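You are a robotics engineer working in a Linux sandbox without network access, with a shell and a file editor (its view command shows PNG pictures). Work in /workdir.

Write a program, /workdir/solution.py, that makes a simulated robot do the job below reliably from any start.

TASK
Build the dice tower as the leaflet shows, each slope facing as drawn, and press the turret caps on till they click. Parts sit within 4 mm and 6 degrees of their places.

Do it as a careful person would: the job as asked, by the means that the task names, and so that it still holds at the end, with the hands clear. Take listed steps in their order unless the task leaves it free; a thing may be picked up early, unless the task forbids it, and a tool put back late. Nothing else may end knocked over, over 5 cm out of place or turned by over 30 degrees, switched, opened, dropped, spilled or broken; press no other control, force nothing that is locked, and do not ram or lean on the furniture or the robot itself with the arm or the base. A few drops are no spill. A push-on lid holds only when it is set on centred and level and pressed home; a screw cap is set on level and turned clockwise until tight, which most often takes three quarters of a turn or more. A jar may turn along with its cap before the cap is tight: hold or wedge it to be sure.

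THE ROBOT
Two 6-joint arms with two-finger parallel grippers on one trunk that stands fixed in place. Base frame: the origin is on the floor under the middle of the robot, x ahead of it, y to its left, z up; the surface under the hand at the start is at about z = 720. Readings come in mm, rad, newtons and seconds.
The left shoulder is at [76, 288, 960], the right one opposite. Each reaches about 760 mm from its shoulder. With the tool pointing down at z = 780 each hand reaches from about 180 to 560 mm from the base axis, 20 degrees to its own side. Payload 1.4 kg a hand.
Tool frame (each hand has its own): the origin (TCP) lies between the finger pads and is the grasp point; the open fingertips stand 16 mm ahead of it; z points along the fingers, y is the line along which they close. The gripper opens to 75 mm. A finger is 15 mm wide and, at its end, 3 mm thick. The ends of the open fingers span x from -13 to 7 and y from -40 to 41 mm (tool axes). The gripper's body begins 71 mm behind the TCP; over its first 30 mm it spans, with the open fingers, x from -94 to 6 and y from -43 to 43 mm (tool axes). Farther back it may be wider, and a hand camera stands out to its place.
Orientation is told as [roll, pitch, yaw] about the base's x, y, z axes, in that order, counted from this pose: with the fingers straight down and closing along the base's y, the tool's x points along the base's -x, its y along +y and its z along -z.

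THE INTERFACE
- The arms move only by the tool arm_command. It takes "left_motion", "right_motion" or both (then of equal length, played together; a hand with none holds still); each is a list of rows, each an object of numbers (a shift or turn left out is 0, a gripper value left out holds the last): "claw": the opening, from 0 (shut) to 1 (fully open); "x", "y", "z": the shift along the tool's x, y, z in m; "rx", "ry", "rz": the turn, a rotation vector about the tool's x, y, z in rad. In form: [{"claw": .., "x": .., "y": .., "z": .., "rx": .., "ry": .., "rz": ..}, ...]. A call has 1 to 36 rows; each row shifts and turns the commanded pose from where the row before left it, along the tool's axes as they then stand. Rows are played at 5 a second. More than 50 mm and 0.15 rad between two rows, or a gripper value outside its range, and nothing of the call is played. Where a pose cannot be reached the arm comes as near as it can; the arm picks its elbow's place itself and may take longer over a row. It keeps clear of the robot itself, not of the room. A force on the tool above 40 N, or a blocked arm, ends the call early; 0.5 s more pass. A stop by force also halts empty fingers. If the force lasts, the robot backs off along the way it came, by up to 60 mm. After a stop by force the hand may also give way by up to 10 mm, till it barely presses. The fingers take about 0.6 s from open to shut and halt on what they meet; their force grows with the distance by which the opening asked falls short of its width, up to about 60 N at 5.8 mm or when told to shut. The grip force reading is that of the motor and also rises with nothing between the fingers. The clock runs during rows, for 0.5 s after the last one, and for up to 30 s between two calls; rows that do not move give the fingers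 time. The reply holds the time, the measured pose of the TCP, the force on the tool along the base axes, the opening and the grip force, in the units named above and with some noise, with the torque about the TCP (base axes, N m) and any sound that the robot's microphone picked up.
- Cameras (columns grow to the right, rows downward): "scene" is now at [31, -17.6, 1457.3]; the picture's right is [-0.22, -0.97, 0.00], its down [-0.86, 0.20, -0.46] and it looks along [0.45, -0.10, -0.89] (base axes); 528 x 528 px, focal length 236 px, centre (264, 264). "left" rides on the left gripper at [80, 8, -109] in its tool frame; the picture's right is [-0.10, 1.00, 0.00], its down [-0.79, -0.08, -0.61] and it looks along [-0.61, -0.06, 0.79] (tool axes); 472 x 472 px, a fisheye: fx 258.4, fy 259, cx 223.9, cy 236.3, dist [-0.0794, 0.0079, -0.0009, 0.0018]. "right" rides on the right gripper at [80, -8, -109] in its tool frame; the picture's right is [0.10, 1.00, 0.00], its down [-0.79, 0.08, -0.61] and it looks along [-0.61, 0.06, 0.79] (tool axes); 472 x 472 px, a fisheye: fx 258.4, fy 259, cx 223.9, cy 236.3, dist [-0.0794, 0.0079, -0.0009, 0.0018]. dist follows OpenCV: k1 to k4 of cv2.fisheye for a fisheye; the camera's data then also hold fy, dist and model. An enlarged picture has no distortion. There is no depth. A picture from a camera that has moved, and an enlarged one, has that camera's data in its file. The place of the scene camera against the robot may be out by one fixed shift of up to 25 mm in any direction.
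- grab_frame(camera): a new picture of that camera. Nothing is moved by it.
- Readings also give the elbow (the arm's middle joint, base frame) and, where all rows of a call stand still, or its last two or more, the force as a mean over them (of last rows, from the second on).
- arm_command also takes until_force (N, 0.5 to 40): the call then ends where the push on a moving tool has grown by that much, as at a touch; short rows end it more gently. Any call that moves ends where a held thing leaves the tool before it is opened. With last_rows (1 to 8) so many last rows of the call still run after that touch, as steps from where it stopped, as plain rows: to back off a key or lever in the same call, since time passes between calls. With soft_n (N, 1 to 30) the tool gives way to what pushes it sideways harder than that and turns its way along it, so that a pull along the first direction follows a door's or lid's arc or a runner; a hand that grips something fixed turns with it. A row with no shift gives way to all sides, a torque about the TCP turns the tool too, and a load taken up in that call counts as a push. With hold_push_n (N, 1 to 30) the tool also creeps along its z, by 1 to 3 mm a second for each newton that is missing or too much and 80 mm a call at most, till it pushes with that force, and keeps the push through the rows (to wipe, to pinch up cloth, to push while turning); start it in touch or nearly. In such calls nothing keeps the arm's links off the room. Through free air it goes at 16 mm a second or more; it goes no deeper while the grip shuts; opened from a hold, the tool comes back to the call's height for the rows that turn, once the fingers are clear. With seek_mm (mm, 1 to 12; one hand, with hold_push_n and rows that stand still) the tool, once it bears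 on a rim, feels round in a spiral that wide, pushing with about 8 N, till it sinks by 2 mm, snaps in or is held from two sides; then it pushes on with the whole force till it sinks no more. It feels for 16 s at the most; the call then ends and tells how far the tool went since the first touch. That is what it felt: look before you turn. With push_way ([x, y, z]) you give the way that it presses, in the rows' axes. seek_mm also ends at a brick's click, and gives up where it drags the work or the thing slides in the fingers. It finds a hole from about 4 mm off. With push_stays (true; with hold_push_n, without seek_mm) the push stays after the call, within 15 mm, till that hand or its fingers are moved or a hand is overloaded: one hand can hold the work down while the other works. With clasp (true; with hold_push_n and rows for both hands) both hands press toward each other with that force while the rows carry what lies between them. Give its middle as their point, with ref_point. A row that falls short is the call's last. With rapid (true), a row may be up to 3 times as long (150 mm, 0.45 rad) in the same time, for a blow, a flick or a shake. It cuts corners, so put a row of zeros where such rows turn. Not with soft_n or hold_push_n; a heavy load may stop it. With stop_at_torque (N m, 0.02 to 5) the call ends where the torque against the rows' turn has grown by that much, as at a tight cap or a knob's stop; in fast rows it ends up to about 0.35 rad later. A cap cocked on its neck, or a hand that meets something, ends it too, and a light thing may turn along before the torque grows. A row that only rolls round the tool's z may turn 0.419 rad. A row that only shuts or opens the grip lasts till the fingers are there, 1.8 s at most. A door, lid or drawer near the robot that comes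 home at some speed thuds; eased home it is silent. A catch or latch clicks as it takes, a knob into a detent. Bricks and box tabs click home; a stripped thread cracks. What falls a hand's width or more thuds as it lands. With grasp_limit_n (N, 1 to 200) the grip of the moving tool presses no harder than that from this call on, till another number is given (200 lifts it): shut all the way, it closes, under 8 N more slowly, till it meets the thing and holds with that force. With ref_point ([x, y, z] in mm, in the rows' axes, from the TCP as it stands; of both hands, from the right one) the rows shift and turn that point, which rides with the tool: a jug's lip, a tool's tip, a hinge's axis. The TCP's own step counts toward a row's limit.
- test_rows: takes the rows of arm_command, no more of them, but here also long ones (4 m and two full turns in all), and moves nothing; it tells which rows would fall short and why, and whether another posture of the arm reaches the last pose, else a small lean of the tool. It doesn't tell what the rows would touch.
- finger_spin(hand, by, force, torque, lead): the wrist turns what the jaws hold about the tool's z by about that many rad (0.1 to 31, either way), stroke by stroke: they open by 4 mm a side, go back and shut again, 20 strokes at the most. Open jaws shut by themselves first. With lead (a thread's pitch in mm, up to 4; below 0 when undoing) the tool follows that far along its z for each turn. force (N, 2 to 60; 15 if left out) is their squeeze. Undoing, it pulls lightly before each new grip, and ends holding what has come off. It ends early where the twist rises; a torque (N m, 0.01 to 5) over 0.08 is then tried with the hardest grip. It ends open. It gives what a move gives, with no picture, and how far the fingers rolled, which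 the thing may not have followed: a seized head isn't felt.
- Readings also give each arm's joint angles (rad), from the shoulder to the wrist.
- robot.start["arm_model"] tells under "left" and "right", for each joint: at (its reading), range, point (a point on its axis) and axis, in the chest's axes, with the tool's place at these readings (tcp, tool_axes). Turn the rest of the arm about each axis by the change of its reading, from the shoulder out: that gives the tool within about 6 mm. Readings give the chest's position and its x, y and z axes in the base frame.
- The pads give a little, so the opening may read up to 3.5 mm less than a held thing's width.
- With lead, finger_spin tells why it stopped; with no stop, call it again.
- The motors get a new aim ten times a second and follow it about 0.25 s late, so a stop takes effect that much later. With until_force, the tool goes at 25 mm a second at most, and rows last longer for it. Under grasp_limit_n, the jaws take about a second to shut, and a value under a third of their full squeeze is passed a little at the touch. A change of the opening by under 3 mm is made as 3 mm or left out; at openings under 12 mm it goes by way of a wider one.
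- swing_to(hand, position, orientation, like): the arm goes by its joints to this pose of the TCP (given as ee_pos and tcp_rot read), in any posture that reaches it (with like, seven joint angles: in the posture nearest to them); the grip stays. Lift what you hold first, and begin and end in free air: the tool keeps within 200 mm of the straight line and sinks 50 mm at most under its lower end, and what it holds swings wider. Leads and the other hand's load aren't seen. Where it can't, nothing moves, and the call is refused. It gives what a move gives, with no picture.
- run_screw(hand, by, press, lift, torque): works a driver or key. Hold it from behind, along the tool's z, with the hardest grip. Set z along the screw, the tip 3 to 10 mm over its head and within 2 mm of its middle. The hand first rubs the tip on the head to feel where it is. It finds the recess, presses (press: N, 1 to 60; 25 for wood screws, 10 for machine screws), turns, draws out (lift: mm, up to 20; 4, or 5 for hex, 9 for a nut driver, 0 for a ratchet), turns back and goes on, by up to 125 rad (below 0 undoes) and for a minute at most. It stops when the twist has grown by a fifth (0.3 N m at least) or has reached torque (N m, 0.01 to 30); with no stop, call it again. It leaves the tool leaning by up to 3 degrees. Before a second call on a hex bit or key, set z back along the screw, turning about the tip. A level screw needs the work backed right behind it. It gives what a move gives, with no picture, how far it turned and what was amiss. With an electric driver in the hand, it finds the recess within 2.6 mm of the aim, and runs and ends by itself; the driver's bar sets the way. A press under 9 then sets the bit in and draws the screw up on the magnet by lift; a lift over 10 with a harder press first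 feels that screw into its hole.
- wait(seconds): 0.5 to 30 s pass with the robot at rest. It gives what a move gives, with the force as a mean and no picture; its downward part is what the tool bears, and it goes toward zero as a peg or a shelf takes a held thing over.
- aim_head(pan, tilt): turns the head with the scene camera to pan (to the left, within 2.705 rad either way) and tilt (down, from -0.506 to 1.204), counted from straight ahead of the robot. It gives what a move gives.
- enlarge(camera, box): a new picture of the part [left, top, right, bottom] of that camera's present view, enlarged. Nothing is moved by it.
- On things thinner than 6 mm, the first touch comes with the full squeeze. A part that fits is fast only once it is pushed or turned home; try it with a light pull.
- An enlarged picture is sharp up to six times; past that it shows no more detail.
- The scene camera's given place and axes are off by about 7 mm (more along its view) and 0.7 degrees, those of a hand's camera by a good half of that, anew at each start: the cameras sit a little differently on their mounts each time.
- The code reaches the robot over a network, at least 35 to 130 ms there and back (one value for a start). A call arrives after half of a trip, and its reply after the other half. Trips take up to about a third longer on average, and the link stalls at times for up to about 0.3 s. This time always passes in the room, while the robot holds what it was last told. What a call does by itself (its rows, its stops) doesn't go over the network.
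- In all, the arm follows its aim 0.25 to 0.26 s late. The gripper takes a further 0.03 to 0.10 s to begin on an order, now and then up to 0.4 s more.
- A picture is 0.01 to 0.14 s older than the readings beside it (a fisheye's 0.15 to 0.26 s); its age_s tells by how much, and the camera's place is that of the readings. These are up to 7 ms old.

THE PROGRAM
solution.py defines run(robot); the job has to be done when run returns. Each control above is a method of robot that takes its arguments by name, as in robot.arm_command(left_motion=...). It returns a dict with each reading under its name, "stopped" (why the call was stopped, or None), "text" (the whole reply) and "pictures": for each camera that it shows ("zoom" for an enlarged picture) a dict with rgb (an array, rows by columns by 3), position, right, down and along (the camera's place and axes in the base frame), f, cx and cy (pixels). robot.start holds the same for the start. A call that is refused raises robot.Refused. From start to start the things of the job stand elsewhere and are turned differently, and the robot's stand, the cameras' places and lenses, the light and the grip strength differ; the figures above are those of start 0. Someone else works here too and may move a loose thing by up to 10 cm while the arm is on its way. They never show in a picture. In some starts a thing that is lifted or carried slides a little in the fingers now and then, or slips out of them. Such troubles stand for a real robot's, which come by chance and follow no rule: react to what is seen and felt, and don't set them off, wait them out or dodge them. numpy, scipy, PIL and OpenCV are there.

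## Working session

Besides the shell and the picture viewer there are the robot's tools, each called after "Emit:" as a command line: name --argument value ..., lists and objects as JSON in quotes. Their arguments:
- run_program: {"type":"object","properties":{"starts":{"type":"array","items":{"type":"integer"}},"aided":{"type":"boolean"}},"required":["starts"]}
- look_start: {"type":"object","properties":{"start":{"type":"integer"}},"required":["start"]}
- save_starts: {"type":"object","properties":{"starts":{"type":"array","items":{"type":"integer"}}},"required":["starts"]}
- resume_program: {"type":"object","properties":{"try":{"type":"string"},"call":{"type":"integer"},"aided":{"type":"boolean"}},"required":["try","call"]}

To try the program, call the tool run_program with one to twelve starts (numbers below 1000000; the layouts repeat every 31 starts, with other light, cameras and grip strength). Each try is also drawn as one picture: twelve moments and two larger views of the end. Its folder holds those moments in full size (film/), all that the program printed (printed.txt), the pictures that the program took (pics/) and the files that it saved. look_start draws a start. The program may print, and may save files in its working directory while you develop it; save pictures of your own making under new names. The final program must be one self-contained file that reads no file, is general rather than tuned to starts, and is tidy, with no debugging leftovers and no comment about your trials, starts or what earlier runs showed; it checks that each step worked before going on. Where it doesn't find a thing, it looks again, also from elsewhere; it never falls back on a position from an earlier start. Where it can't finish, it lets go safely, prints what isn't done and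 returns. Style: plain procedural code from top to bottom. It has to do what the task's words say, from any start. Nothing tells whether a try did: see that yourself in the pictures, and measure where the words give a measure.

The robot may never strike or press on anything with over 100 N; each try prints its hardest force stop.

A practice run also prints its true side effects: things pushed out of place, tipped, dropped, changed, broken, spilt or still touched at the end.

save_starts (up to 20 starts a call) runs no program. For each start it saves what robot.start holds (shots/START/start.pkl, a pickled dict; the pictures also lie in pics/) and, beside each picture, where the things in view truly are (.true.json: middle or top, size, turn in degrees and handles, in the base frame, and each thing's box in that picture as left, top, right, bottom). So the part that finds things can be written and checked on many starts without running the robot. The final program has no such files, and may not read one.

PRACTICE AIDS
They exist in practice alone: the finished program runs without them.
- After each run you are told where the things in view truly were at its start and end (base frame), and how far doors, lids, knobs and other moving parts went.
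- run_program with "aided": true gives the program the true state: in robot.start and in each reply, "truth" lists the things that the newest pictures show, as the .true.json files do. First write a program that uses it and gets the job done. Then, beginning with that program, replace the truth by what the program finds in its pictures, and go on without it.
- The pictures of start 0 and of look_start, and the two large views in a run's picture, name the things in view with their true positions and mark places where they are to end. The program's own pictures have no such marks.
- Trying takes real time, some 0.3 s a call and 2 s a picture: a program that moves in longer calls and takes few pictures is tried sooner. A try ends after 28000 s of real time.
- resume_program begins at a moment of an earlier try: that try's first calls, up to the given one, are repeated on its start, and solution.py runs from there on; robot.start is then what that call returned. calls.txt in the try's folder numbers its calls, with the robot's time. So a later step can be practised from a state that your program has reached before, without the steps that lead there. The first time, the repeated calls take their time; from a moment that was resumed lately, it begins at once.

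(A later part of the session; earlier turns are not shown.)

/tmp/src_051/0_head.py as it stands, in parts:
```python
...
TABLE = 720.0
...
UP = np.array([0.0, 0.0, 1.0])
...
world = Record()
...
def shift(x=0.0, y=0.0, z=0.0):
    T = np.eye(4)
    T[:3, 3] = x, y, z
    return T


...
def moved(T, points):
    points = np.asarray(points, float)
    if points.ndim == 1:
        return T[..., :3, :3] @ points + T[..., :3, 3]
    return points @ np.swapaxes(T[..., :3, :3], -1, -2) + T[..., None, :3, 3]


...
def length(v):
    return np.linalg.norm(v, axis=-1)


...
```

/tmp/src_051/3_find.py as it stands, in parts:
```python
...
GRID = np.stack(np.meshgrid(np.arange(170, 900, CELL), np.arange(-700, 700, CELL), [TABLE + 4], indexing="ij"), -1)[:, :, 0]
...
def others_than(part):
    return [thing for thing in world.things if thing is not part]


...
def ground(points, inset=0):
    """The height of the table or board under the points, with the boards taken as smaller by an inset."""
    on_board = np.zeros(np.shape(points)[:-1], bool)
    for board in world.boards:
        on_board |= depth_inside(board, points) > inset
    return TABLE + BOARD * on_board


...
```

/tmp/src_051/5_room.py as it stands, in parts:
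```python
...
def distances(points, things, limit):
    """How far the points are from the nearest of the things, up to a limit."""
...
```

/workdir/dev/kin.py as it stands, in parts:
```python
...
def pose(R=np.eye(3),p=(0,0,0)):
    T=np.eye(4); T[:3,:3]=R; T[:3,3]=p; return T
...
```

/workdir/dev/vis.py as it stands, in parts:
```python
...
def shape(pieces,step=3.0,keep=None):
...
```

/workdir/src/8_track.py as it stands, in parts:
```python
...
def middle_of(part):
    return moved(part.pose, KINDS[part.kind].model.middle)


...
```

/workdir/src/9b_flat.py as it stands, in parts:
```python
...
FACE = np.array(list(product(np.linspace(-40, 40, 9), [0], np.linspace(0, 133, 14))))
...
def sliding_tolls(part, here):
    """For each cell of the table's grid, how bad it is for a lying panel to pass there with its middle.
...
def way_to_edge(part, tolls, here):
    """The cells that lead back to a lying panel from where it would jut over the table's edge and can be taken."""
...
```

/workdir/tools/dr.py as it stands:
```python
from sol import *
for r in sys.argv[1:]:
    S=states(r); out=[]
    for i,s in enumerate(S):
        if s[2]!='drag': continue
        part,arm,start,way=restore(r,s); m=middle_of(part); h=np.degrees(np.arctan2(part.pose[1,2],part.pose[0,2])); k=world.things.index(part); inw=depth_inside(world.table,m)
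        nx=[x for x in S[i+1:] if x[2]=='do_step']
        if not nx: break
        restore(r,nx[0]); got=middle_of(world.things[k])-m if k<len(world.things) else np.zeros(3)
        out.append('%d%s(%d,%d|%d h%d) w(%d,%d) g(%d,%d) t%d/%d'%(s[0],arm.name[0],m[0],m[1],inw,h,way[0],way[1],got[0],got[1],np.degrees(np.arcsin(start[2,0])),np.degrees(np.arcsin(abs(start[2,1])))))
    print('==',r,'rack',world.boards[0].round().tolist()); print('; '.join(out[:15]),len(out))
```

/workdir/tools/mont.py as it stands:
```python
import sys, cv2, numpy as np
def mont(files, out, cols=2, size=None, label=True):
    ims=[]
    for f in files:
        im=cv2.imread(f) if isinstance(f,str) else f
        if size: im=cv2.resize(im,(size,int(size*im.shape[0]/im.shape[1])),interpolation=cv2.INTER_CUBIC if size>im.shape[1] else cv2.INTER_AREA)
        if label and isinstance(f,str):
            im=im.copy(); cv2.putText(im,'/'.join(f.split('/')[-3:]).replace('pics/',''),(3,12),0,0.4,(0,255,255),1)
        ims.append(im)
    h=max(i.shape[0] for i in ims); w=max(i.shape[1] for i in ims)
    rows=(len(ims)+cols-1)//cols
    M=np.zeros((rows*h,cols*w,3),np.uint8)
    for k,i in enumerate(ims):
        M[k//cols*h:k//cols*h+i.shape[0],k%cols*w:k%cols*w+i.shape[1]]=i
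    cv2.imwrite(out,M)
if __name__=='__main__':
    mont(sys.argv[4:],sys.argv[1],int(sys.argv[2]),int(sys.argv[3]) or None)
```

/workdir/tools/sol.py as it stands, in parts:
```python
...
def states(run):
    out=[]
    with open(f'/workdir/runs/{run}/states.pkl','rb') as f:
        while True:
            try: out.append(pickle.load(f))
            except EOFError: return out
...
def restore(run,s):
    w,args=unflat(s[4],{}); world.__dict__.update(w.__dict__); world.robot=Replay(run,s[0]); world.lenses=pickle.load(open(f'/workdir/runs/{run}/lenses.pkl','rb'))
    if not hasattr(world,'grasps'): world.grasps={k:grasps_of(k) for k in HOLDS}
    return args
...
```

```bash
cd /workdir/tools && python3 dr.py 051_start2 051_start4 051_start20 2>&1 | cut -c1-900; cat > sl4.py <<'EOF'
from sol import *
import sol
ims=[]
for r,n,mv in (('051_start2',179,(0,0,0)),('051_start4',213,(0,0,0)),('051_start20',175,(-129,-217,0))):
    s=[s for s in states(r) if s[2]=='drag' and s[0]==n][0]
    part,arm,start,way=restore(r,s); part.pose=shift(*mv)@part.pose
    here=np.unravel_index(length(GRID-middle_of(part)).argmin(),GRID.shape[:2]); tolls=sliding_tolls(part,here)
    cells=way_to_edge(part,tolls,here); print(r,len(cells),GRID[cells[0]] if cells else None,GRID.shape,GRID[0,0],GRID[-1,-1],'head %.0f'%np.degrees(np.arctan2(part.pose[1,2],part.pose[0,2])),world.table.round().tolist())
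    im=np.where(np.isinf(tolls),0,255-np.clip(np.log(np.where(np.isinf(tolls),1,tolls))*35,0,200)).astype(np.uint8); im=cv2.cvtColor(im,cv2.COLOR_GRAY2BGR)
    im[ground(GRID,1)>TABLE]=im[ground(GRID,1)>TABLE]//2+np.array([100,0,0],np.uint8)
    im[distances(GRID+10*UP,others_than(part),20)<2]=(0,200,200)
    for c in cells: im[c]=(0,0,255)
    for p in moved(part.pose,FACE):
        im[np.unravel_index(length(GRID-p).argmin(),GRID.shape[:2])]=(0,255,0)
    ims.append(cv2.resize(im[::-1,::-1],None,fx=2,fy=2,interpolation=cv2.INTER_NEAREST))
cv2.imwrite('/tmp/tolls52.png',np.vstack(ims))
EOF
timeout 60 python3 sl4.py
```

```text
== 051_start2 rack [[322.0, -612.0], [307.0, -373.0], [601.0, -594.0], [586.0, -355.0]]
179r(758,-405|139 h-150) w(-20,-18) g(-4,-5) t-34/27; 191r(754,-411|143 h-150) w(-36,-36) g(5,-1) t-34/27; 204r(759,-412|138 h-151) w(-37,-35) g(-37,-35) t-22/31; 216r(721,-448|176 h-151) w(-31,-59) g(45,-169) t-34/27; 242r(722,-443|175 h-150) w(-44,47) g(-45,43) t17/32; 255r(677,-399|220 h-150) w(12,-128) g(13,-134) t-34/27; 281r(676,-399|221 h29) w(13,-108) g(3,-99) t17/32; 293r(680,-498|201 h25) w(9,-21) g(12,-3) t-34/14; 299r(693,-501|198 h25) w(-3,-30) g(0,-2) t-34/27; 310r(693,-504|195 h26) w(-3,-27) g(-2,-28) t-22/31; 333r(693,-531|168 h24) w(0,-48) g(116,-136) t-34/27; 356r(692,-529|170 h24) w(1,-50) g(118,-113) t-34/27; 379r(697,-544|155 h23) w(-3,-15) g(-5,2) t0/51; 391r(692,-541|158 h22) w(1,-22) g(-2,-16) t-34/27; 412r(692,-540|159 h23) w(1,-23) g(-9,-14) t-34/27 15
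== 051_start4 rack [[221.0, -454.0], [227.0, -214.0], [501.0, -461.0], [507.0, -221.0]]
213r(555,-347|342 h75) w(98,47) g(100,46) t-34/0; 225r(655,-301|242 h75) w(102,21) g(100,15) t-22/31; 236r(755,-285|142 h75) w(46,45) g(46,54) t-11/50; 250r(763,-276|134 h75) w(38,36) g(5,5) t0/51; 261r(769,-271|128 h75) w(32,31) g(3,1) t0/51; 272r(772,-269|125 h74) w(33,33) g(3,3) t0/51; 283r(776,-266|121 h75) w(29,26) g(3,3) t0/51; 294r(779,-262|118 h74) w(26,26) g(2,1) t0/51; 305r(782,-261|115 h74) w(23,25) g(2,3) t0/51; 316r(784,-257|113 h74) w(21,21) g(2,3) t0/51; 327r(787,-253|110 h74) w(14,17) g(4,4) t0/51; 338r(791,-249|106 h73) w(10,13) g(0,0) t0/51; 349r(792,-248|105 h73) w(13,12) g(1,0) t0/51; 360r(793,-248|104 h73) w(12,12) g(1,1) t0/51; 371r(794,-246|103 h72) w(11,10) g(0,0) t0/51 20
== 051_start20 rack [[231.0, -517.0], [314.0, -292.0], [494.0, -614.0], [577.0, -388.0]]
175r(654,-470|229 h78) w(-128,-217) g(-125,-203) t-22/15; 188r(529,-674|25 h78) w(-3,-13) g(0,-11) t-34/0; 199r(528,-685|14 h78) w(-2,-2) g(0,0) t-34/0; 210r(528,-685|14 h78) w(-2,-2) g(0,0) t-34/0; 221r(528,-684|15 h77) w(-2,-3) g(0,0) t-34/0; 232r(528,-685|14 h77) w(-2,-2) g(0,0) t-34/0; 258r(529,-682|17 h78) w(-3,-5) g(-1,-2) t-34/0; 269r(528,-685|14 h78) w(-2,-2) g(0,0) t-34/0; 280r(528,-684|15 h78) w(-2,-3) g(0,0) t-34/0; 291r(528,-684|15 h78) w(-2,-3) g(0,0) t-34/0; 326r(528,-683|16 h78) w(-2,-4) g(0,-1) t-34/0; 351r(528,-682|17 h78) w(-2,-5) g(-1,-2) t-34/0; 376r(528,-682|17 h78) w(-2,-5) g(-1,-3) t-34/0; 462r(528,-682|17 h78) w(-2,-5) g(0,0) t-34/0 14
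051_start2 0 None (183, 350, 3) [ 170. -700.  724.] [898. 696. 724.] head -150 [[[898.0, 452.0]], [[774.0, 452.0]], [[530.0, 448.0]], [[290.0, 444.0]], [[250.0, 440.0]], [[250.0, 396.0]], [[254.0, 120.0]], [[266.0, -624.0]], [[270.0, -700.0]], [[898.0, -700.0]]]
051_start4 0 None (183, 350, 3) [ 170. -700.  724.] [898. 696. 724.] head 76 [[[898.0, 620.0]], [[182.0, 696.0]], [[170.0, 696.0]], [[170.0, 532.0]], [[182.0, -540.0]], [[186.0, -680.0]], [[190.0, -700.0]], [[898.0, -700.0]]]
051_start20 76 [ 226. -660.  724.] (183, 350, 3) [ 170. -700.  724.] [898. 696. 724.] head 79 [[[898.0, 496.0]], [[522.0, 496.0]], [[210.0, 492.0]], [[210.0, -700.0]], [[898.0, -700.0]]]
```

View /tmp/tolls52.png

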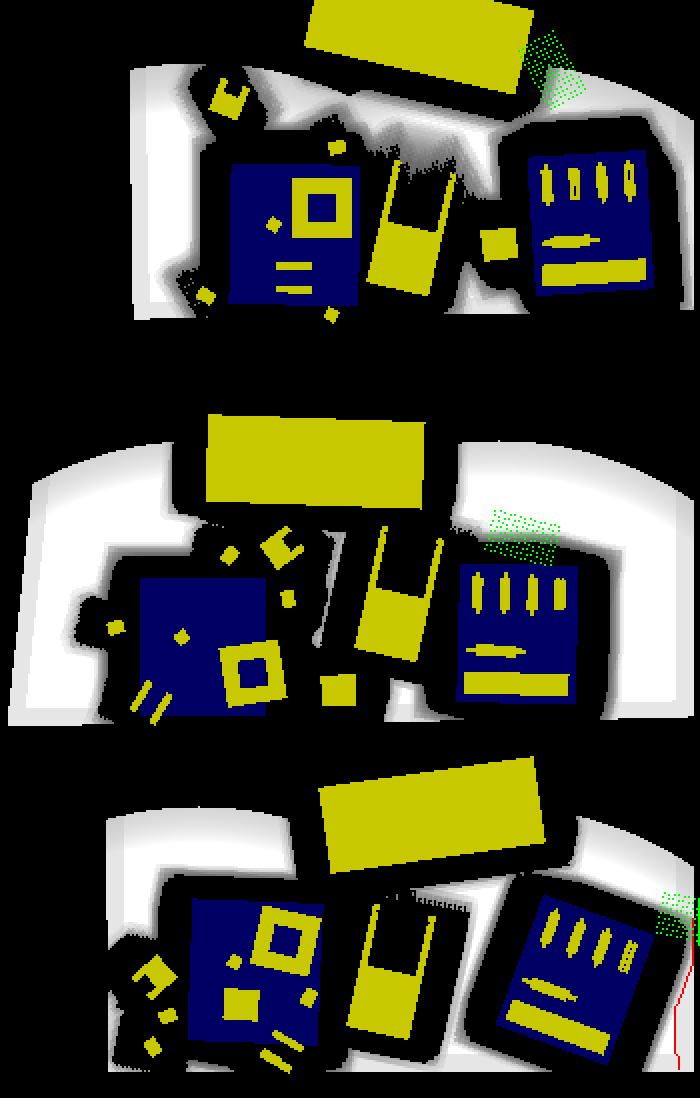

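```bash
cd /workdir && python3 tools/build.py && cat src/0_head.py src/3_find.py
```

```text
2605 lines
"""Builds the dice tower of the leaflet.

Every part is found by fitting its edge model to the pictures. The base is set down where both
arms reach it well. Each part is then taken, lined up over its place under the eyes of both hand
cameras, lowered and checked. Lengths are in mm, angles in rad, and poses are 4 x 4 matrices.
"""
from contextlib import suppress
from itertools import product

import cv2
import numpy as np
from scipy.ndimage import minimum_filter
from scipy.optimize import least_squares
from scipy.spatial import ConvexHull
from scipy.spatial.transform import Rotation

TABLE = 720.0
BOARD = 8.0
X, Y, Z = 0, 1, 2
UP = np.array([0.0, 0.0, 1.0])
SIGNS = (-1, 1)


class Record:
    """A plain set of named values."""

    def __init__(self, **values):
        self.__dict__.update(values)


class Trouble(Exception):
    """A step did not work as it should."""


class Replan(Exception):
    """A part lies otherwise than the plan assumed."""


world = Record()


# ---------------------------------------------------------------- poses

def shift(x=0.0, y=0.0, z=0.0):
    T = np.eye(4)
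    T[:3, 3] = x, y, z
    return T


def turn(axis, angle):
    """A turn about one axis; an array of angles gives an array of poses."""
    T = np.tile(np.eye(4), np.shape(angle) + (1, 1))
    i, j = (axis + 1) % 3, (axis + 2) % 3
    T[..., i, i] = T[..., j, j] = np.cos(angle)
    T[..., j, i] = np.sin(angle)
    T[..., i, j] = -np.sin(angle)
    return T


def inverse(T):
    out = T.copy()
    out[..., :3, :3] = np.swapaxes(T[..., :3, :3], -1, -2)
    out[..., :3, 3] = -np.einsum("...ij,...j->...i", out[..., :3, :3], T[..., :3, 3])
    return out


def moved(T, points):
    points = np.asarray(points, float)
    if points.ndim == 1:
        return T[..., :3, :3] @ points + T[..., :3, 3]
    return points @ np.swapaxes(T[..., :3, :3], -1, -2) + T[..., None, :3, 3]


def lifted(pose, height):
    return shift(0, 0, height) @ pose


def from_step(step):
    """The pose of six numbers: a shift and a rotation vector."""
    T = shift(*step[:3])
    T[:3, :3] = Rotation.from_rotvec(step[3:]).as_matrix()
    return T


def to_step(T):
    return np.r_[T[:3, 3], Rotation.from_matrix(T[:3, :3]).as_rotvec()]


def length(v):
    return np.linalg.norm(v, axis=-1)


def unit(v):
    return v / (length(v)[..., None] + 1e-12)


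def heading(T):
    return np.arctan2(T[1, 0], T[0, 0])


def spins(count, axis=Z):
    return turn(axis, np.arange(count) * 2 * np.pi / count)


# ---------------------------------------------------------------- finding things on the table

# Redness, yellowness and log brightness of each paint, and how far the first two may stray.
PAINTS = dict(brown=(0.15, 0.10, -0.6, 0.05), felt=(-0.17, 0.18, -0.8, 0.05), dowel=(0.05, 0.10, 0.5, 0.04),
              green=(-0.28, 0.29, -0.6, 0.08), pale=(0.02, 0.05, 0.3, 0.045), orange=(0.32, 0.18, -0.2, 0.06),
              wood=(0.22, 0.15, -0.6, 0.07), brick=(0.07, 0.11, 0.35, 0.045), red=(0.37, 0.03, -0.3, 0.095),
              glass=(-0.05, 0.02, 0.05, 0.05), grey=(-0.01, 0.01, -0.15, 0.035), yellow=(0.14, 0.30, -0.2, 0.06),
              blue=(-0.09, -0.24, -0.2, 0.09), table=(-0.01, 0.02, 0.0, 0.03), board=(0.09, 0.13, 0.3, 0.04),
              paper=(0.0, 0.01, 0.7, 0.03))
PAINT_NUMBER = {name: k for k, name in enumerate(PAINTS)}
UNSEEN = ("leaflet", "mast", "trunk", "clutter")


def paint_likeness():
    """For each paint, how like it every one of 32 x 32 x 32 colours is."""
    r, g, b = (np.indices((32, 32, 32)).reshape(3, -1) * 8 + 9) / 94
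    total = r + g + b
    return np.array([np.exp(-0.5 * (((r - g) / total - red) ** 2 + ((g - b) / total - yellow) ** 2) / stray ** 2
                            - 0.5 * ((np.log(total / 3) - bright) / 0.9) ** 2)
                     for red, yellow, bright, stray in PAINTS.values()], np.float32)


LIKENESS = paint_likeness()


def colour_numbers(rgb):
    levels = rgb.astype(np.uint16) >> 3
    return levels[..., 0] << 10 | levels[..., 1] << 5 | levels[..., 2]


def likeness(view, points, paints):
    """How like the given paints the picture is where it shows these points of the room."""
    u = np.round(pixels(view, moved(inverse(chained(view.chain)), points))).astype(int).clip(0, view.size - 1)
    return LIKENESS[paints, colour_numbers(view.rgb[u[..., 1], u[..., 0]])]


def paint_numbers(names):
    return np.array([PAINT_NUMBER[name] for name in names], int)


def colour_match(views, thing, screens):
    """How well the faces of a fitted body have the colours that they should, from 0 to 1; low if they hardly show."""
    shape, pose, found = thing.model, chained(thing.chain), []
    for view in views:
        eye = moved(inverse(pose), chained(view.chain)[:3, 3])
        i = np.flatnonzero((unit(eye - shape.spots[:900]) * shape.normals[:900]).sum(1) > 0.15)
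        i = in_sight(view, thing, shape.spots, i, [thing, *screens])
        found += list(likeness(view, moved(pose, shape.spots[i]), paint_numbers(shape.paints[i])))
    return np.minimum(np.array(found) * 2, 1).sum() / max(len(found), len(shape.spots[:900]) / 10)


CELL = 4
GRID = np.stack(np.meshgrid(np.arange(170, 900, CELL), np.arange(-700, 700, CELL), [TABLE + 4], indexing="ij"), -1)[:, :, 0]


def rack_outline(rack):
    return moved(rack.pose, list(product((-40, 240), (-120, 120), [0])))[:, :2]


def map_table(view):
    """Notes the outlines of the table and of the boards on it, and where the leaflet stands."""
    u = np.round(pixels(view, moved(inverse(chained(view.chain)), GRID))).astype(int).clip(0, view.size - 1)
    bright = view.rgb[u[..., 1], u[..., 0]].mean(-1)
    grey, wooden = (likeness(view, GRID, PAINT_NUMBER[name]) for name in ("table", "board"))
    bright /= np.median(bright[grey > 0.3])

    def patches(mask, least):
        mask = cv2.morphologyEx(mask.astype(np.uint8), cv2.MORPH_OPEN, np.ones((3, 3), np.uint8))
        _, labels, stats, _ = cv2.connectedComponentsWithStats(mask, connectivity=4)
        return [GRID[labels == k][:, :2].astype(np.float32) for k in np.flatnonzero(stats[:, 4] > least) if k]

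    world.table = cv2.convexHull(np.vstack(patches((grey > 0.1) & (bright > 0.68) & (bright < 1.4), 800)))
    world.boards = [rack_outline(rack) for rack in all_of("rack")]
    if world.boards:
        wooden_top = (wooden > 0.3) & (depth_inside(world.table, GRID) > 0) & (depth_inside(world.boards[0], GRID) < -90)
        world.boards += [cv2.boxPoints(cv2.minAreaRect(patch)) for patch in patches(wooden_top, 800)]
    paper = patches((bright > 1.4) & (likeness(view, GRID, PAINT_NUMBER["paper"]) > 0.1) & (GRID[..., 0] > 560), 300)
    if paper:
        rim = cv2.convexHull(np.vstack(paper))[:, 0]
        sides = np.roll(rim, -1, 0) - rim
        k = sides[:, 1].argmin()
        pose = shift(*rim[k], TABLE) @ turn(Z, np.arctan2(sides[k, 0], -sides[k, 1]))
        local = moved(inverse(pose), np.c_[np.vstack(paper), np.zeros(sum(map(len, paper)))])
        foot = local[local[:, 0] < 30, 1]
        pose = pose @ shift(0, (foot.min() + foot.max()) / 2)
        world.things = [thing for thing in world.things if thing.kind != "leaflet"] + [new_thing("leaflet", pose)]


def new_thing(kind, pose):
    """step and seat: the step that has built a part in, and where it sits on the base; rise: how far it has to be
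    lifted to be free; racked: whether it stands in the rack; sure: whether its pose is known well enough to take it;
    home: where it was last taken from; failures: the arm's number and the tool's pose for each grasp that has led to trouble."""
    return Record(kind=kind, pose=pose, step=None, seat=None, rise=KINDS[kind].rise, racked=False, sure=True, home=pose,
                  failures=[])


def all_of(kind):
    return [thing for thing in world.things if thing.kind == kind]


def others_than(part):
    return [thing for thing in world.things if thing is not part]


def depth_inside(polygon, points):
    """How far inside a convex outline the points are; outside it is below zero."""
    sides = ConvexHull(polygon.reshape(-1, 2)).equations
    return -(points[..., :2] @ sides[:, :2].T + sides[:, 2]).max(-1)


def ground(points, inset=0):
    """The height of the table or board under the points, with the boards taken as smaller by an inset."""
    on_board = np.zeros(np.shape(points)[:-1], bool)
    for board in world.boards:
        on_board |= depth_inside(board, points) > inset
    return TABLE + BOARD * on_board


def finger_ground(points, inset=0):
    """The same for a finger, which may dip down beside the table. The table goes on where the grid ends."""
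    return ground(points, inset) - 40 * (depth_inside(world.table, points.clip(-680, 680)) < -9)


def resting(kind, rest):
    """The pose of a part that rests in this way with its middle over the origin. A rest's height leaves a gap under it."""
    shape = KINDS[kind].model
    x, y, _ = moved(rest, shape.middle)
    return shift(-x, -y, rest[2, 3] - moved(rest, shape.corners)[:, 2].min()) @ rest


def scan(view, kind, rest, places, step, screens):
    """Tries a resting part at each place with every heading; gives the best score and pose for each place."""
    shape, camera, lying = KINDS[kind].model, chained(view.chain), resting(kind, rest)
    folds = KINDS[kind].folds if abs(rest[2, 2]) > 0.99 else 1
    count = int(np.ceil(6 * length(moved(lying, shape.corners)[:, :2]).max() / step / folds))
    poses = turn(Z, np.arange(count) * 2 * np.pi / folds / count) @ lying
    centre = places.mean(0)
    eyes = moved(inverse(shift(*centre) @ poses), camera[:3, 3])

    def template(points, facing, fewest, most):
        order = np.random.default_rng(0).permutation(len(points))
        i = order[np.argsort(~facing[:, order], axis=1, kind="stable")[:, :most]]
        room = moved(poses, points[i]) + centre
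        clear = np.take_along_axis(facing, i, 1).ravel() & ~hidden(shape.solids, eyes.repeat(i.shape[1], 0), points[i].reshape(-1, 3))
        for screen in screens:
            into = inverse(chained(screen.chain))
            clear &= ~hidden(screen.model.solids, moved(into, camera[:3, 3]), moved(into, room.reshape(-1, 3)))
        clear = clear.reshape(i.shape)
        return i, moved(inverse(camera), room).astype(np.float32), (clear / np.maximum(clear.sum(1, keepdims=True), fewest))

    def lookup(points, offsets):
        p = points[None] + offsets[:, None, None]
        scale = np.float32(view.f) / p[..., 2]
        return [(p[..., k] * scale + np.float32(view.centre[k] + 0.5)).astype(np.int32).clip(0, view.size[k] - 1) for k in (1, 0)]

    i, edges, edge_share = template(shape.edges, facing_edges(shape, eyes), 36, 110)
    way = pixels(view, edges + shape.along[i] @ np.swapaxes(poses[:, :3, :3], 1, 2) @ camera[:3, :3]) - pixels(view, edges)
    direction = direction_number(way[..., ::-1] * (-1, 1))
    facing = (unit(eyes[:, None] - shape.spots[:300]) * shape.normals[:300]).sum(-1) > 0.15
    j, spots, spot_share = template(shape.spots[:300], facing, len(shape.spots[:300]) / 9, 40)
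    paints, worth = paint_numbers(shape.paints[:300])[j], edge_worth(0.45 * step * view.f / length(camera[:3, 3] - centre))
    scores = []
    for offsets in np.array_split(((places - centre) @ camera[:3, :3]).astype(np.float32), len(places) * count // 3000 + 1):
        row, column = lookup(edges, offsets)
        lines = (worth[edge_distances(view)[direction, row, column]] * edge_share).sum(-1)
        row, column = lookup(spots, offsets)
        colours = (np.minimum(2 * LIKENESS[paints, colour_numbers(view.rgb[row, column])], 1) * spot_share).sum(-1)
        scores.append(lines * (0.15 + colours))
    scores = np.vstack(scores)
    return scores.max(1), poses[scores.argmax(1)]


def candidates(view, kind, rest, places, step, screens, most):
    """The best separate poses for a resting part among those places that show its paint nearby."""
    shape, lying = KINDS[kind].model, resting(kind, rest)
    spots = moved(spins(4) @ lying, shape.spots[shape.paints == KINDS[kind].paint][:10]).reshape(-1, 3)
    places = places[(likeness(view, places[:, None] + spots, PAINT_NUMBER[KINDS[kind].paint]) > 0.3).mean(1) > 0.2]
    cells, found = np.floor(places[:, :2] / 130), []
    for cell in np.unique(cells, axis=0):
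        some = places[(cells == cell).all(1)]
        scores, poses = scan(view, kind, rest, some, step, screens)
        found += [(scores[k], shift(*some[k]) @ poses[k], some[k]) for k in np.argsort(-scores)[:60]]
    best = []
    for score, pose, place in sorted(found, key=lambda item: -item[0]):
        if len(best) < most and all(length(place - other) > 2.2 * step for _, _, other in best):
            best.append((score, pose, place))
    return [(score, pose) for score, pose, _ in best]


def untwisted(kind, pose, before):
    """The turn of a round part about its own axis cannot be seen, so it is left as it was before."""
    return pose @ turn(Z, -to_step(inverse(before) @ pose)[5]) if KINDS[kind].folds > 4 else pose


def refine(views, kind, pose, mm, degrees, screens=(), axes=np.eye(4)):
    """Fits one part near a pose; gives the fitted pose, and how well its edges and its colours agree, from 0 to 1."""
    shape = KINDS[kind].model
    part = body(shape, hinge(pose, moved(pose, shape.middle), mm, degrees, axes))
    search(views, [part], part.chain[0], screens)
    fit(views, [part], screens, (4, 3, 2, 2))
    return untwisted(kind, chained(part.chain), pose), part.agree * min(part.count / 25, 1), colour_match(views, part, screens)


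def near(kind, a, b, mm, degrees):
    """Whether two poses of a part are within so many mm and degrees, counting turns that look the same as none."""
    middle = KINDS[kind].model.middle
    angle = min(length(to_step(inverse(a @ spin) @ b)[3:]) for spin in spins(KINDS[kind].folds))
    if KINDS[kind].folds > 4:
        angle = np.arccos(min(a[:3, 2] @ b[:3, 2], 1))
    return length(moved(a, middle) - moved(b, middle)) < mm and np.degrees(angle) < degrees


def possible(kind, pose, things, mm=8):
    """Whether a part can lie so, give or take some mm: not sunk in the ground or in one of the things, and not afloat."""
    points = moved(pose, np.vstack([KINDS[kind].model.spots[:150], KINDS[kind].model.corners]))
    height = (points[:, 2] - ground(points, 4)).min()
    gaps = np.array([box_distances(points, thing.pose, KINDS[thing.kind].model.boxes) for thing in things])
    return height > -mm and min(height, gaps.min()) < mm + 4 and (gaps[:, :150] < 1.5).mean(1).max() < 0.25 + 0.35 * (kind in PLATES)


def any_rests(kind):
    """The ways in which a fallen part may rest: level, on top of something, or leaning at any angle."""
    polars = np.arange(0.35, 3 if kind in ("crown", "cap") else 1.8, 0.35)
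    leaning = [turn(Y, polar) @ spin for polar, count in zip(polars, np.round(18 * np.sin(polars)).astype(int))
               for spin in spins(count)[:count // KINDS[kind].folds + 1]]
    return [lifted(rest, height) for rest in KINDS[kind].rests for height in (0, 12, 25)] + leaning


def box_distances(points, pose, boxes):
    local = moved(inverse(pose), points)[..., None, :]
    beyond = np.maximum(boxes[:, 0] - local, local - boxes[:, 1])
    return (length(np.maximum(beyond, 0)) + np.minimum(beyond.max(-1), 0)).min(-1)


def as_screens(things):
    return [body(KINDS[thing.kind].model, [link(thing.pose)]) for thing in things if thing.kind not in UNSEEN]


def identify(views, kind, pose, mm, degrees, screens=(), colour_share=0.6, trust=0.0):
    """Like refine, but also tries the part turned in the ways that look much the same; gives a pose and its quality.

    Another turn has to be better by trust than the given one; with a trust of 1, none is tried.
    """
    fits = [refine(views, kind, pose, mm, degrees, screens)]
    fits += [refine(views, kind, fits[0][0] @ flip, 1.5, 1.5, screens) for flip in KINDS[kind].lookalikes if trust < 1]
    for (turned, edges, _), flip in zip(fits[1:], KINDS[kind].lookalikes):
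        if edges > fits[0][1]:
            fits[0] = max(fits[0], refine(views, kind, turned @ flip, 1.5, 1.5, screens), key=lambda item: item[1])
    fits = [(pose, edges * (1 - colour_share + colour_share * colours)) for pose, edges, colours in fits]
    return max(fits, key=lambda item: item[1] + 0.06 * (item[0][2, 2] > 0.9) + trust * (item is fits[0]))


def levelled(kind, pose, most=0.22):
    """The pose turned about the part's middle so that it lies as it would at rest, or None if that takes a wider turn."""
    if KINDS[kind].folds > 4:
        ups = [np.r_[unit(pose[2, :2]) * length(rest[2, :2]), rest[2, 2]] for rest in KINDS[kind].rests]
    else:
        ups = [(rest @ spin)[2, :3] for rest in KINDS[kind].rests for spin in spins(KINDS[kind].folds)]
    up = pose[:3, :3] @ max(ups, key=lambda up: up @ pose[2, :3])
    middle, axis = moved(pose, KINDS[kind].model.middle), np.cross(up, UP)
    righting = from_step(np.r_[0, 0, 0, unit(axis) * np.arcsin(min(length(axis), 1))])
    return shift(*middle) @ righting @ shift(*-middle) @ pose if up[2] > np.cos(most) else None


def settled(kind, pose, mm=10):
    """The pose at which a part rests on the table or on a board, if one is within so many mm of the given pose."""
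    level = levelled(kind, pose, min(mm / KINDS[kind].model.radius, 0.22))
    if level is None:
        return pose
    if KINDS[kind].folds > 4:
        level = level @ turn(Z, np.arctan2(level[2, 1], level[2, 0]))
    corners = moved(level, KINDS[kind].model.corners)
    drop = corners[:, 2].min() - ground(corners.mean(0))
    return shift(0, 0, -drop) @ level if abs(drop) < mm else pose


def other_readings(eye, kind, pose):
    """Poses that look the same from an eye: not sunk in the ground and, for a plate, also slanting the other way."""
    shape, poses = KINDS[kind].model, [pose]
    ray = unit(eye - moved(pose, shape.middle))
    if kind in PLATES:
        twin = pose @ shift(*shape.middle)
        twin[:3, :3] = (np.eye(3) - 2 * np.outer(ray, ray)) @ pose[:3, :3] * (1, -1, 1)
        poses.append(twin @ shift(*-shape.middle))
    corners = moved(np.array(poses), shape.corners)
    depths = (ground(corners, 4) - corners[..., 2]).max(1).clip(0)
    return [shift(*ray * depth / max(ray[2], 0.3)) @ pose for pose, depth in zip(poses, depths)]


def find_parts(view, kind, wanted, rests, known, good=0.55, unsure=2.0):
    """Looks over the whole table for so many parts of a kind, besides the things that are known."""
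    anyhow = len(rests) > len(KINDS[kind].rests)
    unsure, degrees, fineness = (2 * unsure, 6, 10) if anyhow else (unsure, 3, 14)
    step = np.clip(KINDS[kind].model.radius / fineness, 4, 9)
    places = np.stack(np.meshgrid(np.arange(160, 810, step), np.arange(-680, 680, step), [0.0]), -1).reshape(-1, 3)
    places[:, 2] = ground(places)
    local = moved(inverse(chained(view.chain)), places)
    pictured = (np.abs(pixels(view, local) / view.size - 0.5) < 0.5).all(1) & (local[:, 2] > 2 * KINDS[kind].model.radius)
    places = places[pictured & (depth_inside(world.table, places) > -15)]
    for leaflet in all_of("leaflet"):
        places = places[box_distances(places + UP, leaflet.pose, KINDS["leaflet"].model.boxes) > 0]
    screens, found = as_screens(known), []
    tried = [item for rest in rests for item in candidates(view, kind, rest, places, step, screens, 3 * wanted + 2)]
    tried.sort(key=lambda item: -item[0])
    tried = [(score * 0.97 ** sum(near(kind, pose, better, 40, 181) for _, better in tried[:k]), pose)
             for k, (score, pose) in enumerate(tried[:150]) if score > 0.5 * tried[0][0]]
    fitted = [identify([view], kind, pose, (0.55 * step, 0.55 * step, unsure), degrees, screens)
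              for _, pose in sorted(tried, key=lambda item: -item[0])[:4 * wanted + min(2 * len(rests), 40)]]
    if anyhow:
        fitted = [identify([view], kind, pose, 2, 4, screens)
                  for first, _ in fitted for pose in other_readings(chained(view.chain)[:3, 3], kind, first)]
    for pose, quality in sorted(fitted, key=lambda item: -item[1] - 0.05 * (levelled(kind, item[0], 0.08) is not None)):
        mirage = any(thing.kind == kind and near(kind, thing.pose, pose, 12, 12) for thing in world.mirages)
        if len(found) < wanted and quality > good and not mirage and possible(kind, pose, known + found, 3 * unsure):
            found.append(new_thing(kind, pose))
    return found


def take_stock(view, rack):
    """Notes the parts that stand in the rack, and tells the panels apart by their colours."""
    for kind, place in STOCK:
        part, others = new_thing(kind, rack.pose @ place), [new_thing(k, rack.pose @ p) for k, p in STOCK if p is not place]
        if kind in PANELS:
            part.kind = max(PANELS, key=lambda panel: colour_match(
                [view], body(KINDS[panel].model, [link(part.pose)]), as_screens(others)))
        part.racked = True
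        world.things.append(part)
```

```bash
cd /workdir && cat src/8_track.py src/9a_take.py
```

```text
# ---------------------------------------------------------------- keeping track of the parts

def the_base():
    return all_of("base")[0]


def built_in():
    return [thing for thing in world.things if thing.step]


def open_steps():
    return [step for step in STEPS if all(part.step is not step for part in built_in())]


def loose_parts():
    return [thing for thing in world.things
            if thing.kind in HOLDS and thing.kind != "base" and not thing.step and not holder_of(thing)]


def set_pose(part, pose):
    part.pose = pose
    if part.kind == "base":
        for thing in built_in():
            thing.pose = pose @ thing.seat


def middle_of(part):
    return moved(part.pose, KINDS[part.kind].model.middle)


def marks_on(part):
    edges = KINDS[part.kind].model.edges
    return moved(part.pose, edges[::len(edges) // 40 + 1])


def things_besides(*parts):
    things = world.things + [thing for arm in world.arms for thing in arm_things(arm)]
    return [thing for thing in things if thing not in parts]


def screens_besides(*parts):
    return as_screens(things_besides(*parts))


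def find_again(view, part, mm, degrees, good=0.55, trust=0.035):
    """Looks for a part near where it was, also as lying level, then a little farther off; tells whether it is there."""
    screens, level = screens_besides(part), None if part.racked else levelled(part.kind, part.pose)
    for scale in (1, 3):
        starts = [(part.pose, scale * degrees, 0)] + [(level, (0.6, 0.6, scale * degrees), 0.06)] * (level is not None)
        fits = [(*identify([view], part.kind, pose, np.multiply(scale, mm), doubt, screens, 0.25, 1 if part.racked else trust),
                 bonus) for pose, doubt, bonus in starts]
        pose, quality, _ = max(fits, key=lambda item: item[1] + item[2])
        if quality > good:
            set_pose(part, pose)
            return True
    return False


def find_anew(view, part, rests):
    """Looks all over a picture for a loose part that rests in one of these ways; tells whether it is there."""
    if part.racked or part.kind == "base":
        return False
    found = find_parts(view, part.kind, 1, rests, things_besides(part), 0.62)
    part.pose = found[0].pose if found else part.pose
    return bool(found)


def look_at_part(arm, part, mm, degrees, trust=1.0):
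    view = hand_view(arm, moved(part.pose, KINDS[part.kind].model.corners), 6 + 3 * np.max(mm))
    return (find_again(view, part, mm, degrees, 0.62, trust) or find_anew(view, part, KINDS[part.kind].rests)
            or find_again(view, part, mm, degrees, 0.55, trust))


def watch(arm, part, marks, first_eye, postures=()):
    """Brings a hand to where its camera sees the marks on a part best, and from another side than a first eye does.

    postures: those that the other arm will take, of which the first is in the picture. Tells if there is such a place.
    """
    point, working, found = marks.mean(0), [arm_things(other(arm), joints) for joints in postures], []
    screens = [thing for thing in sum(working[:1], world.things) if thing is not part and thing.kind not in UNSEEN]
    for farthest, room in ((380, 50), (420, 42), (520, 32)):
        options, eyes = viewpoints(arm, point, 190, farthest, sum(working, obstacles(arm)), room, 2.1)
        shares = share_in_sight(eyes, marks, screens)
        worth = (shares + 0.5 * length(np.cross(unit(eyes - point), unit(first_eye - point)))
                 - length(eyes - point) / 900 - span(options, joints_now(arm)) / 6000 + room / 200)
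        found += zip(worth, options)
        if len(options) and shares[worth.argmax()] > 0.6:
            break
    if found:
        travel(arm, max(found, key=lambda item: item[0])[1])
    return bool(found)


def arms_near(point):
    return sorted(world.arms, key=lambda arm: length(point - arm.root[:3, 3]))


def look_closely(part, eye):
    """Fits a part anew with a hand's camera, as it may lie nearer to an eye than it seemed, or farther from it.

    Gives the quality of the fit, which is 0 if the part doesn't show, and the camera's place.
    """
    point, shape = middle_of(part), KINDS[part.kind].model
    for arm in arms_near(point):
        park(other(arm))
        if watch(arm, part, marks_on(part), eye):
            view, screens = hand_view(arm, point, 0.6 * shape.radius + 55), screens_besides(part)
            poses = [shift(*unit(eye - point) * nearer) @ part.pose for nearer in (0, 14, -14, 28, -28)]
            fits = [identify([view], part.kind, pose, 4, 5, screens, 0.3, 0.035) for pose in poses]
            for rests, enough in ((KINDS[part.kind].rests, 0.9), (any_rests(part.kind), 0.72)):
                if max(quality for _, quality in fits) < enough:
                    fits += [identify([view], part.kind, found.pose, 2, 2, screens, 0.3, 0.035)
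                             for found in find_parts(view, part.kind, 1, rests, things_besides(part), 0.62)]
            fits = [(pose, quality) for pose, quality in fits if quality > 0.55
                    and length(moved(pose, shape.middle) - point) < 90 and possible(part.kind, pose, things_besides(part))]
            if fits:
                part.pose, quality = max(fits, key=lambda item: item[1] + 0.06 * (levelled(part.kind, item[0]) is not None))
                return quality, chained(view.chain)[:3, 3]
    return 0, eye


def make_sure(part, eye):
    """Tells whether a part is about where an eye has seen it, and strikes it off if not.

    Any straight edges look somewhat like a panel, so a panel has to show well, or fairly well from several sides.
    """
    doubt = 0.15 if part.kind in PANELS else -0.05
    for _ in range(3):
        quality, eye = look_closely(part, eye)
        doubt += 0.6 - quality
        if doubt < 0 or not quality:
            break
    part.sure = doubt < 0
    if not part.sure:
        world.things.remove(part)
        world.mirages.append(part)
    return part.sure


def search_for(view, kind, rests, good):
    """Looks for the parts of a kind that are not accounted for, resting in one of the given ways."""
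    missing = sum(step.kind == kind for step in STEPS) - len(all_of(kind))
    for part in find_parts(view, kind, missing, rests, world.things, good) if missing > 0 else []:
        part.pose, part.sure = settled(kind, part.pose), False
        world.things.append(part)
        find_again(view, part, (3, 3, 0.5), 2)


def search_table(view, good):
    """Looks for all parts that are not accounted for: first as resting level, then as lying anyhow."""
    kinds = ("crown", "chute", "ramp", "cap", "post")
    for kind in kinds:
        upright, *others = KINDS[kind].rests
        for rests in ([upright, *others],) if kind == "cap" else ([upright], others):
            search_for(view, kind, rests, good)
    for kind in (*kinds, "fence", "gate", "wall", "window"):
        search_for(view, kind, any_rests(kind), 0.68)


def searching_views(kind):
    """Takes one picture of the table after another: with the head, then with the hands where a part was lost and all over."""
    for arm in world.arms:
        park(arm)
    view = overview()
    yield view
    points = [np.array([x, side * y, TABLE]) for (x, y), side in product(((480, 80), (330, 330), (560, 330), (260, 30)), SIGNS)]
    for point in ([world.last_seen[kind]] * 3 if kind in world.last_seen else []) + points:
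        arm = arms_near(point)[0]
        park(other(arm))
        postures, eyes = viewpoints(arm, point, 300, 420, obstacles(arm), 50)
        if len(postures):
            apart = np.minimum(length(eyes - chained(view.chain)[:3, 3]), 300)
            travel(arm, postures[(unit(eyes - point)[:, 2] + apart / 600 + world.dice.uniform(0, 0.3, len(eyes))).argmax()])
            view = hand_view(arm, point, 230)
            yield view


def hunt(kind):
    """Looks for a lost part, which may lean or lie on something."""
    for view in searching_views(kind):
        for part in find_parts(view, kind, 1, any_rests(kind), world.things, 0.5):
            world.things.append(part)
            if make_sure(part, chained(view.chain)[:3, 3]):
                return
    world.mirages = []
    raise Trouble(f"a {kind} is missing")


def mark_last_seen(part):
    world.last_seen[part.kind] = np.r_[middle_of(part)[:2], TABLE]


def follow_rack(view):
    """Notes it if the rack has been nudged, with all that stands in it."""
    rack = all_of("rack")[0]
    pose, edges, _ = refine([view], "rack", rack.pose, (12, 12, 0), (0, 0, 3), screens_besides(rack))
    if edges > 0.5 and not near("rack", rack.pose, pose, 4.5, 1.5):
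        change = pose @ inverse(rack.pose)
        for thing in [rack] + [part for part in loose_parts() if part.racked]:
            thing.pose = change @ thing.pose
        world.boards[0] = rack_outline(rack)


def find_tower(view):
    """Looks over the whole table for the base with all that has been built on it."""
    base, parts = the_base(), built_in()
    pieces = [solid(moved(part.seat, piece.points), piece.paint) for part in parts for piece in KINDS[part.kind].model.solids]
    KINDS["tower"] = kind_of(model(base_pieces() + pieces, 4.0), "brown")
    found = find_parts(view, "tower", 1, [UPRIGHT], all_of("rack") + all_of("leaflet"), unsure=4)
    if not found:
        raise Trouble("the base is not to be seen")
    set_pose(base, found[0].pose)


def survey():
    """With the arms out of the way, checks where everything is and looks for what has gone astray."""
    for arm in world.arms:
        park(arm)
    view = overview()
    if not holder_of(the_base()) and not find_again(view, the_base(), (3, 3, 1), 1):
        find_tower(view)
    follow_rack(view)
    for part in loose_parts():
        before, screens = part.pose, [thing for thing in world.things if thing is not part and thing.kind not in UNSEEN]
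        if find_again(view, part, (3, 3, 1.5), 2.5, 0.5):
            if near(part.kind, before, part.pose, 7, 6):
                part.pose = before
            else:
                part.sure = part.racked = False
        elif (part.failures or not part.racked) and share_in_sight(world.head[None, :3, 3], marks_on(part), screens)[0] > 0.6:
            world.things.remove(part)
    search_table(view, 0.72)


def first_survey(tilt):
    """Finds the base and the rack, calibrates the arms and the cameras on them, and finds the loose parts."""
    for arm in world.arms:
        park(arm)
    world.things = all_of("mast") + all_of("trunk")
    world.robot.aim_head(pan=0.0, tilt=tilt)
    note(world.robot.wait(seconds=0.5))
    world.head = camera_pose(world.robot.grab_frame(camera="scene")["pictures"]["scene"])
    view = overview()
    map_table(view)
    found = [part for kind in ("base", "full_rack") for part in find_parts(view, kind, 1, [UPRIGHT], world.things, unsure=12)]
    if len(found) < 2:
        raise Trouble("the base and the rack are not to be seen")
    base, rack = found
    base_as_seen, clutter = base.pose, new_thing("clutter", shift(0, 0, TABLE))
    world.things += [base, rack, clutter]
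    calibrate_arms(base)
    view = overview()
    calibrate_head(view, base, rack, base_as_seen)
    world.things.remove(clutter)
    rack.kind = "rack"
    map_table(view)
    take_stock(view, rack)
    search_table(view, 0.55)
    for part in loose_parts():
        part.sure = levelled(part.kind, part.pose) is not None


def get_bearings():
    for tilt in (1.0, 0.92, 1.08, 1.0, 0.96, 1.04):
        try:
            return first_survey(tilt)
        except (Trouble, ValueError) as trouble:
            print(f"Trying again: {trouble}.")
    raise Trouble("the parts are not to be seen")


# ---------------------------------------------------------------- taking and setting down

def even_weights(upright=1.0, span=25.0):
    """How much an error counts along and about the room's axes."""
    return np.diag([1, 1, upright, 25, 25, span])


def grip_doubts(part, mm, degrees, lengthwise=1.0):
    """The doubts of a part's pose along and about its axes. Held by its faces, a plate or post lies flat between the pads."""
    if part.kind not in (*PLATES, "post") or not holder_of(part):
        return mm, degrees
    across = np.abs(holder_of(part).grip[1, :3]) > 0.7
    return np.where(across, 0.5, (mm, mm, mm * lengthwise)), np.where(across, degrees, 0.5)


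def squared(kind, grip):
    """A grip on a plate or post, with its faces turned flat to the pads and midway between them."""
    if kind not in (*PLATES, "post"):
        return grip
    across, pad = np.abs(grip[1, :3]).argmax(), shift(0, 0, PAD)
    axis = np.cross(grip[:3, across], (0, np.sign(grip[1, across]), 0))
    grip = pad @ from_step(np.r_[0, 0, 0, unit(axis) * np.arcsin(length(axis))]) @ inverse(pad) @ grip
    return shift(0, -moved(grip, KINDS[kind].model.middle)[1]) @ grip


def allow_for_sliding(views, part):
    """Most edges of an upright part fit at any height, so this tries whether its ends fit better higher up or lower down."""
    fits = [refine(views, part.kind, lifted(part.pose, height), (0.4, 0.4, 2 if height else 0.3), 0.3, screens_besides(part))
            for height in (0, 3.5, -3, -8, -13)]
    set_pose(part, max(fits, key=lambda item: item[1] + 0.02 * (item is fits[0]))[0])


def find_in_fingers(arm):
    """Sees how the held part lies, which may have slid or swung between the pads; tells whether it shows."""
    part, pad, fits = arm.held, shift(0, 0, PAD), []
    corners, screens = KINDS[part.kind].model.corners, screens_besides(part)
    for swings, doubts in (((0, 0, -0.2, 0.2, -0.4, 0.4), (2, 6, 4, 4, 4, 4)), (np.arange(-1.6, 1.7, 0.2), [5] * 17)):
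        poses = hand_pose(arm) @ pad @ turn(Y, np.array(swings)) @ inverse(pad) @ squared(part.kind, arm.grip)
        view = hand_view(arm, moved(poses if fits else poses[:1], corners).reshape(-1, 3), 20)
        for pose, doubt in zip(poses, doubts):
            pose, edges, colours = refine([view], part.kind, pose, *grip_doubts(part, doubt, 1.25 * doubt), screens, pose)
            fits.append((pose, edges * (0.75 + 0.25 * colours)))
            if fits[-1][1] > 0.7 and len(fits) <= 6:
                break
        pose, quality = max(fits, key=lambda item: item[1] + 0.05 * (item is fits[0]))
        if quality > 0.55:
            break
    if quality > 0.45:
        set_pose(part, pose)
        arm.grip = inverse(hand_pose(arm)) @ pose
    return quality > 0.45


def check_grip(arm):
    part, before = arm.held, arm.grip
    if not find_in_fingers(arm):
        raise Trouble(f"the {part.kind} does not show in the fingers")
    if not near(part.kind, before, arm.grip, 7, 7):
        raise Replan


def sight_for_taking(arm, part, planned, doubts, needed=True):
    if not look_at_part(arm, part, *doubts) and needed:
        raise Trouble(f"the {part.kind} is not where it was")
    if not near(part.kind, planned, part.pose, 16, 16):
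        raise Replan


def seize(arm, part, held_at, width):
    """Shuts the fingers on a part, which may turn it square to them, and lifts it free."""
    set_fingers(arm, 0)
    least = EMPTY if part.kind in PLATES else (2 * CAP_RADIUS if part.kind == "cap" else width) - 4
    if not least < arm.gap < width + 3:
        raise Trouble(f"the fingers have missed the {part.kind}")
    arm.held, arm.grip, part.home = part, squared(part.kind, inverse(held_at)), part.pose
    rise, part.rise, part.racked = part.rise, KINDS[part.kind].rise, False
    glide(arm, lifted(hand_pose(arm), rise), 10, free=False)
    check_grip(arm)


def take(arm, part, width, tool):
    """Takes a part with the tool at the given pose. The hand pauses where the room gets narrow."""
    planned, held_at = part.pose, inverse(part.pose) @ tool
    narrow, wide = openings(width)
    others = [thing for thing in obstacles(arm) if thing is not part]
    room = [room_at(arm, part.kind, held_at, tool, part.rise, gap, others) for gap in (narrow, wide)]
    set_fingers(arm, wide if room[1] > min(4, room[0] - 0.5) else narrow)
    travel_to(arm, drawn(tool, part.rise))
    aim_afresh(arm)
    sight_for_taking(arm, part, planned, ((4, 4, 3), 1 if part.racked else 3, 0.035))
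    line_up(arm, drawn(part.pose @ held_at, part.rise), (0, 0, PAD), even_weights(0.3 + abs(tool[2, 1])), 2.5)
    heights = np.arange(0, part.rise, 3)
    joints = joints_for(arm, np.array([drawn(part.pose @ held_at, height) for height in heights]))
    tight = heights[clearance(arm, joints, arm.gap, obstacles(arm), floor=False) < 6.5]
    for height, pace in [(tight.max() + 3, 14), (0, 6)] if len(tight) else [(0, 10)]:
        glide(arm, drawn(part.pose @ held_at, height or 1.5), pace, free=height > 0)
        sight_for_taking(arm, part, planned, (1.5, 0.7 if part.racked else 1.5), height > 0)
        weights = even_weights(max(0.4 if height else 0.8, abs(tool[2, 1])))
        if line_up(arm, drawn(part.pose @ held_at, height), (0, 0, PAD), weights, 1.1) > 5:
            raise Trouble(f"something keeps the hand from the {part.kind}")
    seize(arm, part, held_at, width)


def let_go(arm, rise):
    """Takes all strain off the arm, opens the fingers and draws them up."""
    arm.held = None
    follow(arm, [joints_now(arm)], free=False)
    set_fingers(arm, openings(arm.gap + 1.5)[0])
    glide(arm, lifted(hand_pose(arm), rise), free=False)


def same_turn(kind, pose, like):
    """The pose of a part, turned in the way that looks the same and comes nearest to another pose."""
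    turned = pose @ spins(KINDS[kind].folds)
    return untwisted(kind, turned[np.einsum("nij,ij->n", turned[:, :3, :3], like[:3, :3]).argmax()], like)


def lower_onto(arm, pose, rise):
    """Sets the held part down at a pose from right above it, and lets go."""
    goal = same_turn(arm.held.kind, pose, arm.held.pose) @ inverse(arm.grip)
    glide(arm, lifted(goal, 9))
    line_up(arm, lifted(goal, 7), arm.grip[:3, 3], np.diag([0.4, 0.4, 0.4, 70, 70, 30]), 1.1)
    glide(arm, lifted(goal, -5), 4, free=False)
    let_go(arm, rise)


def set_down(arm, place, tools):
    """Sets the held part down. One that could topple stays between the fingers, which slide along it to the next grasp."""
    part = arm.held
    travel_to(arm, lifted(tools[0], place.rise))
    check_grip(arm)
    lower_onto(arm, place.pose, 0 if place.keeper else place.rise)
    if place.keeper:
        glide(arm, tools[1], 8, free=False)
        seize(arm, part, inverse(part.pose) @ hand_pose(arm), 4)
    elif not look_at_part(arm, part, (3, 3, 2), 3):
        raise Trouble(f"the {part.kind} does not stand as it was set down")
    part.sure = True


def put_back(arm):
    """Sets the held part down where it was taken from or, failing that, on free ground as low as the arm can."""
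    part, shape, dice, poses = arm.held, KINDS[arm.held.kind].model, world.dice, []
    for place in free_places(part, 200):
        tool = turn(Z, dice.uniform(-np.pi, np.pi)) @ turn(Y, dice.uniform(-0.8, 0.8)) @ DOWN
        pose, spot = tool @ arm.grip, moved(place.pose, shape.middle)
        lowest = min(moved(pose, shape.corners)[:, 2].min(), (HAND_OUTLINE @ tool[2]).min() - 5)
        poses.append(shift(*(spot - moved(pose, shape.middle))[:2], ground(spot) - lowest) @ pose)
    for pose in [part.home, *sorted(poses, key=lambda pose: moved(pose, shape.balance)[2])]:
        joints = joints_for(arm, np.array([lifted(pose, height) for height in (5, 30, part.rise)]) @ inverse(arm.grip))
        if leeway(arm, joints).min() > 0 and clearance(arm, joints, arm.gap, obstacles(arm), part, False).min() > -3:
            travel(arm, joints[-1])
            lower_onto(arm, pose, part.rise)
            part.sure = part.kind == "base"
            return
    raise Trouble(f"no place to set the {part.kind} down")
```

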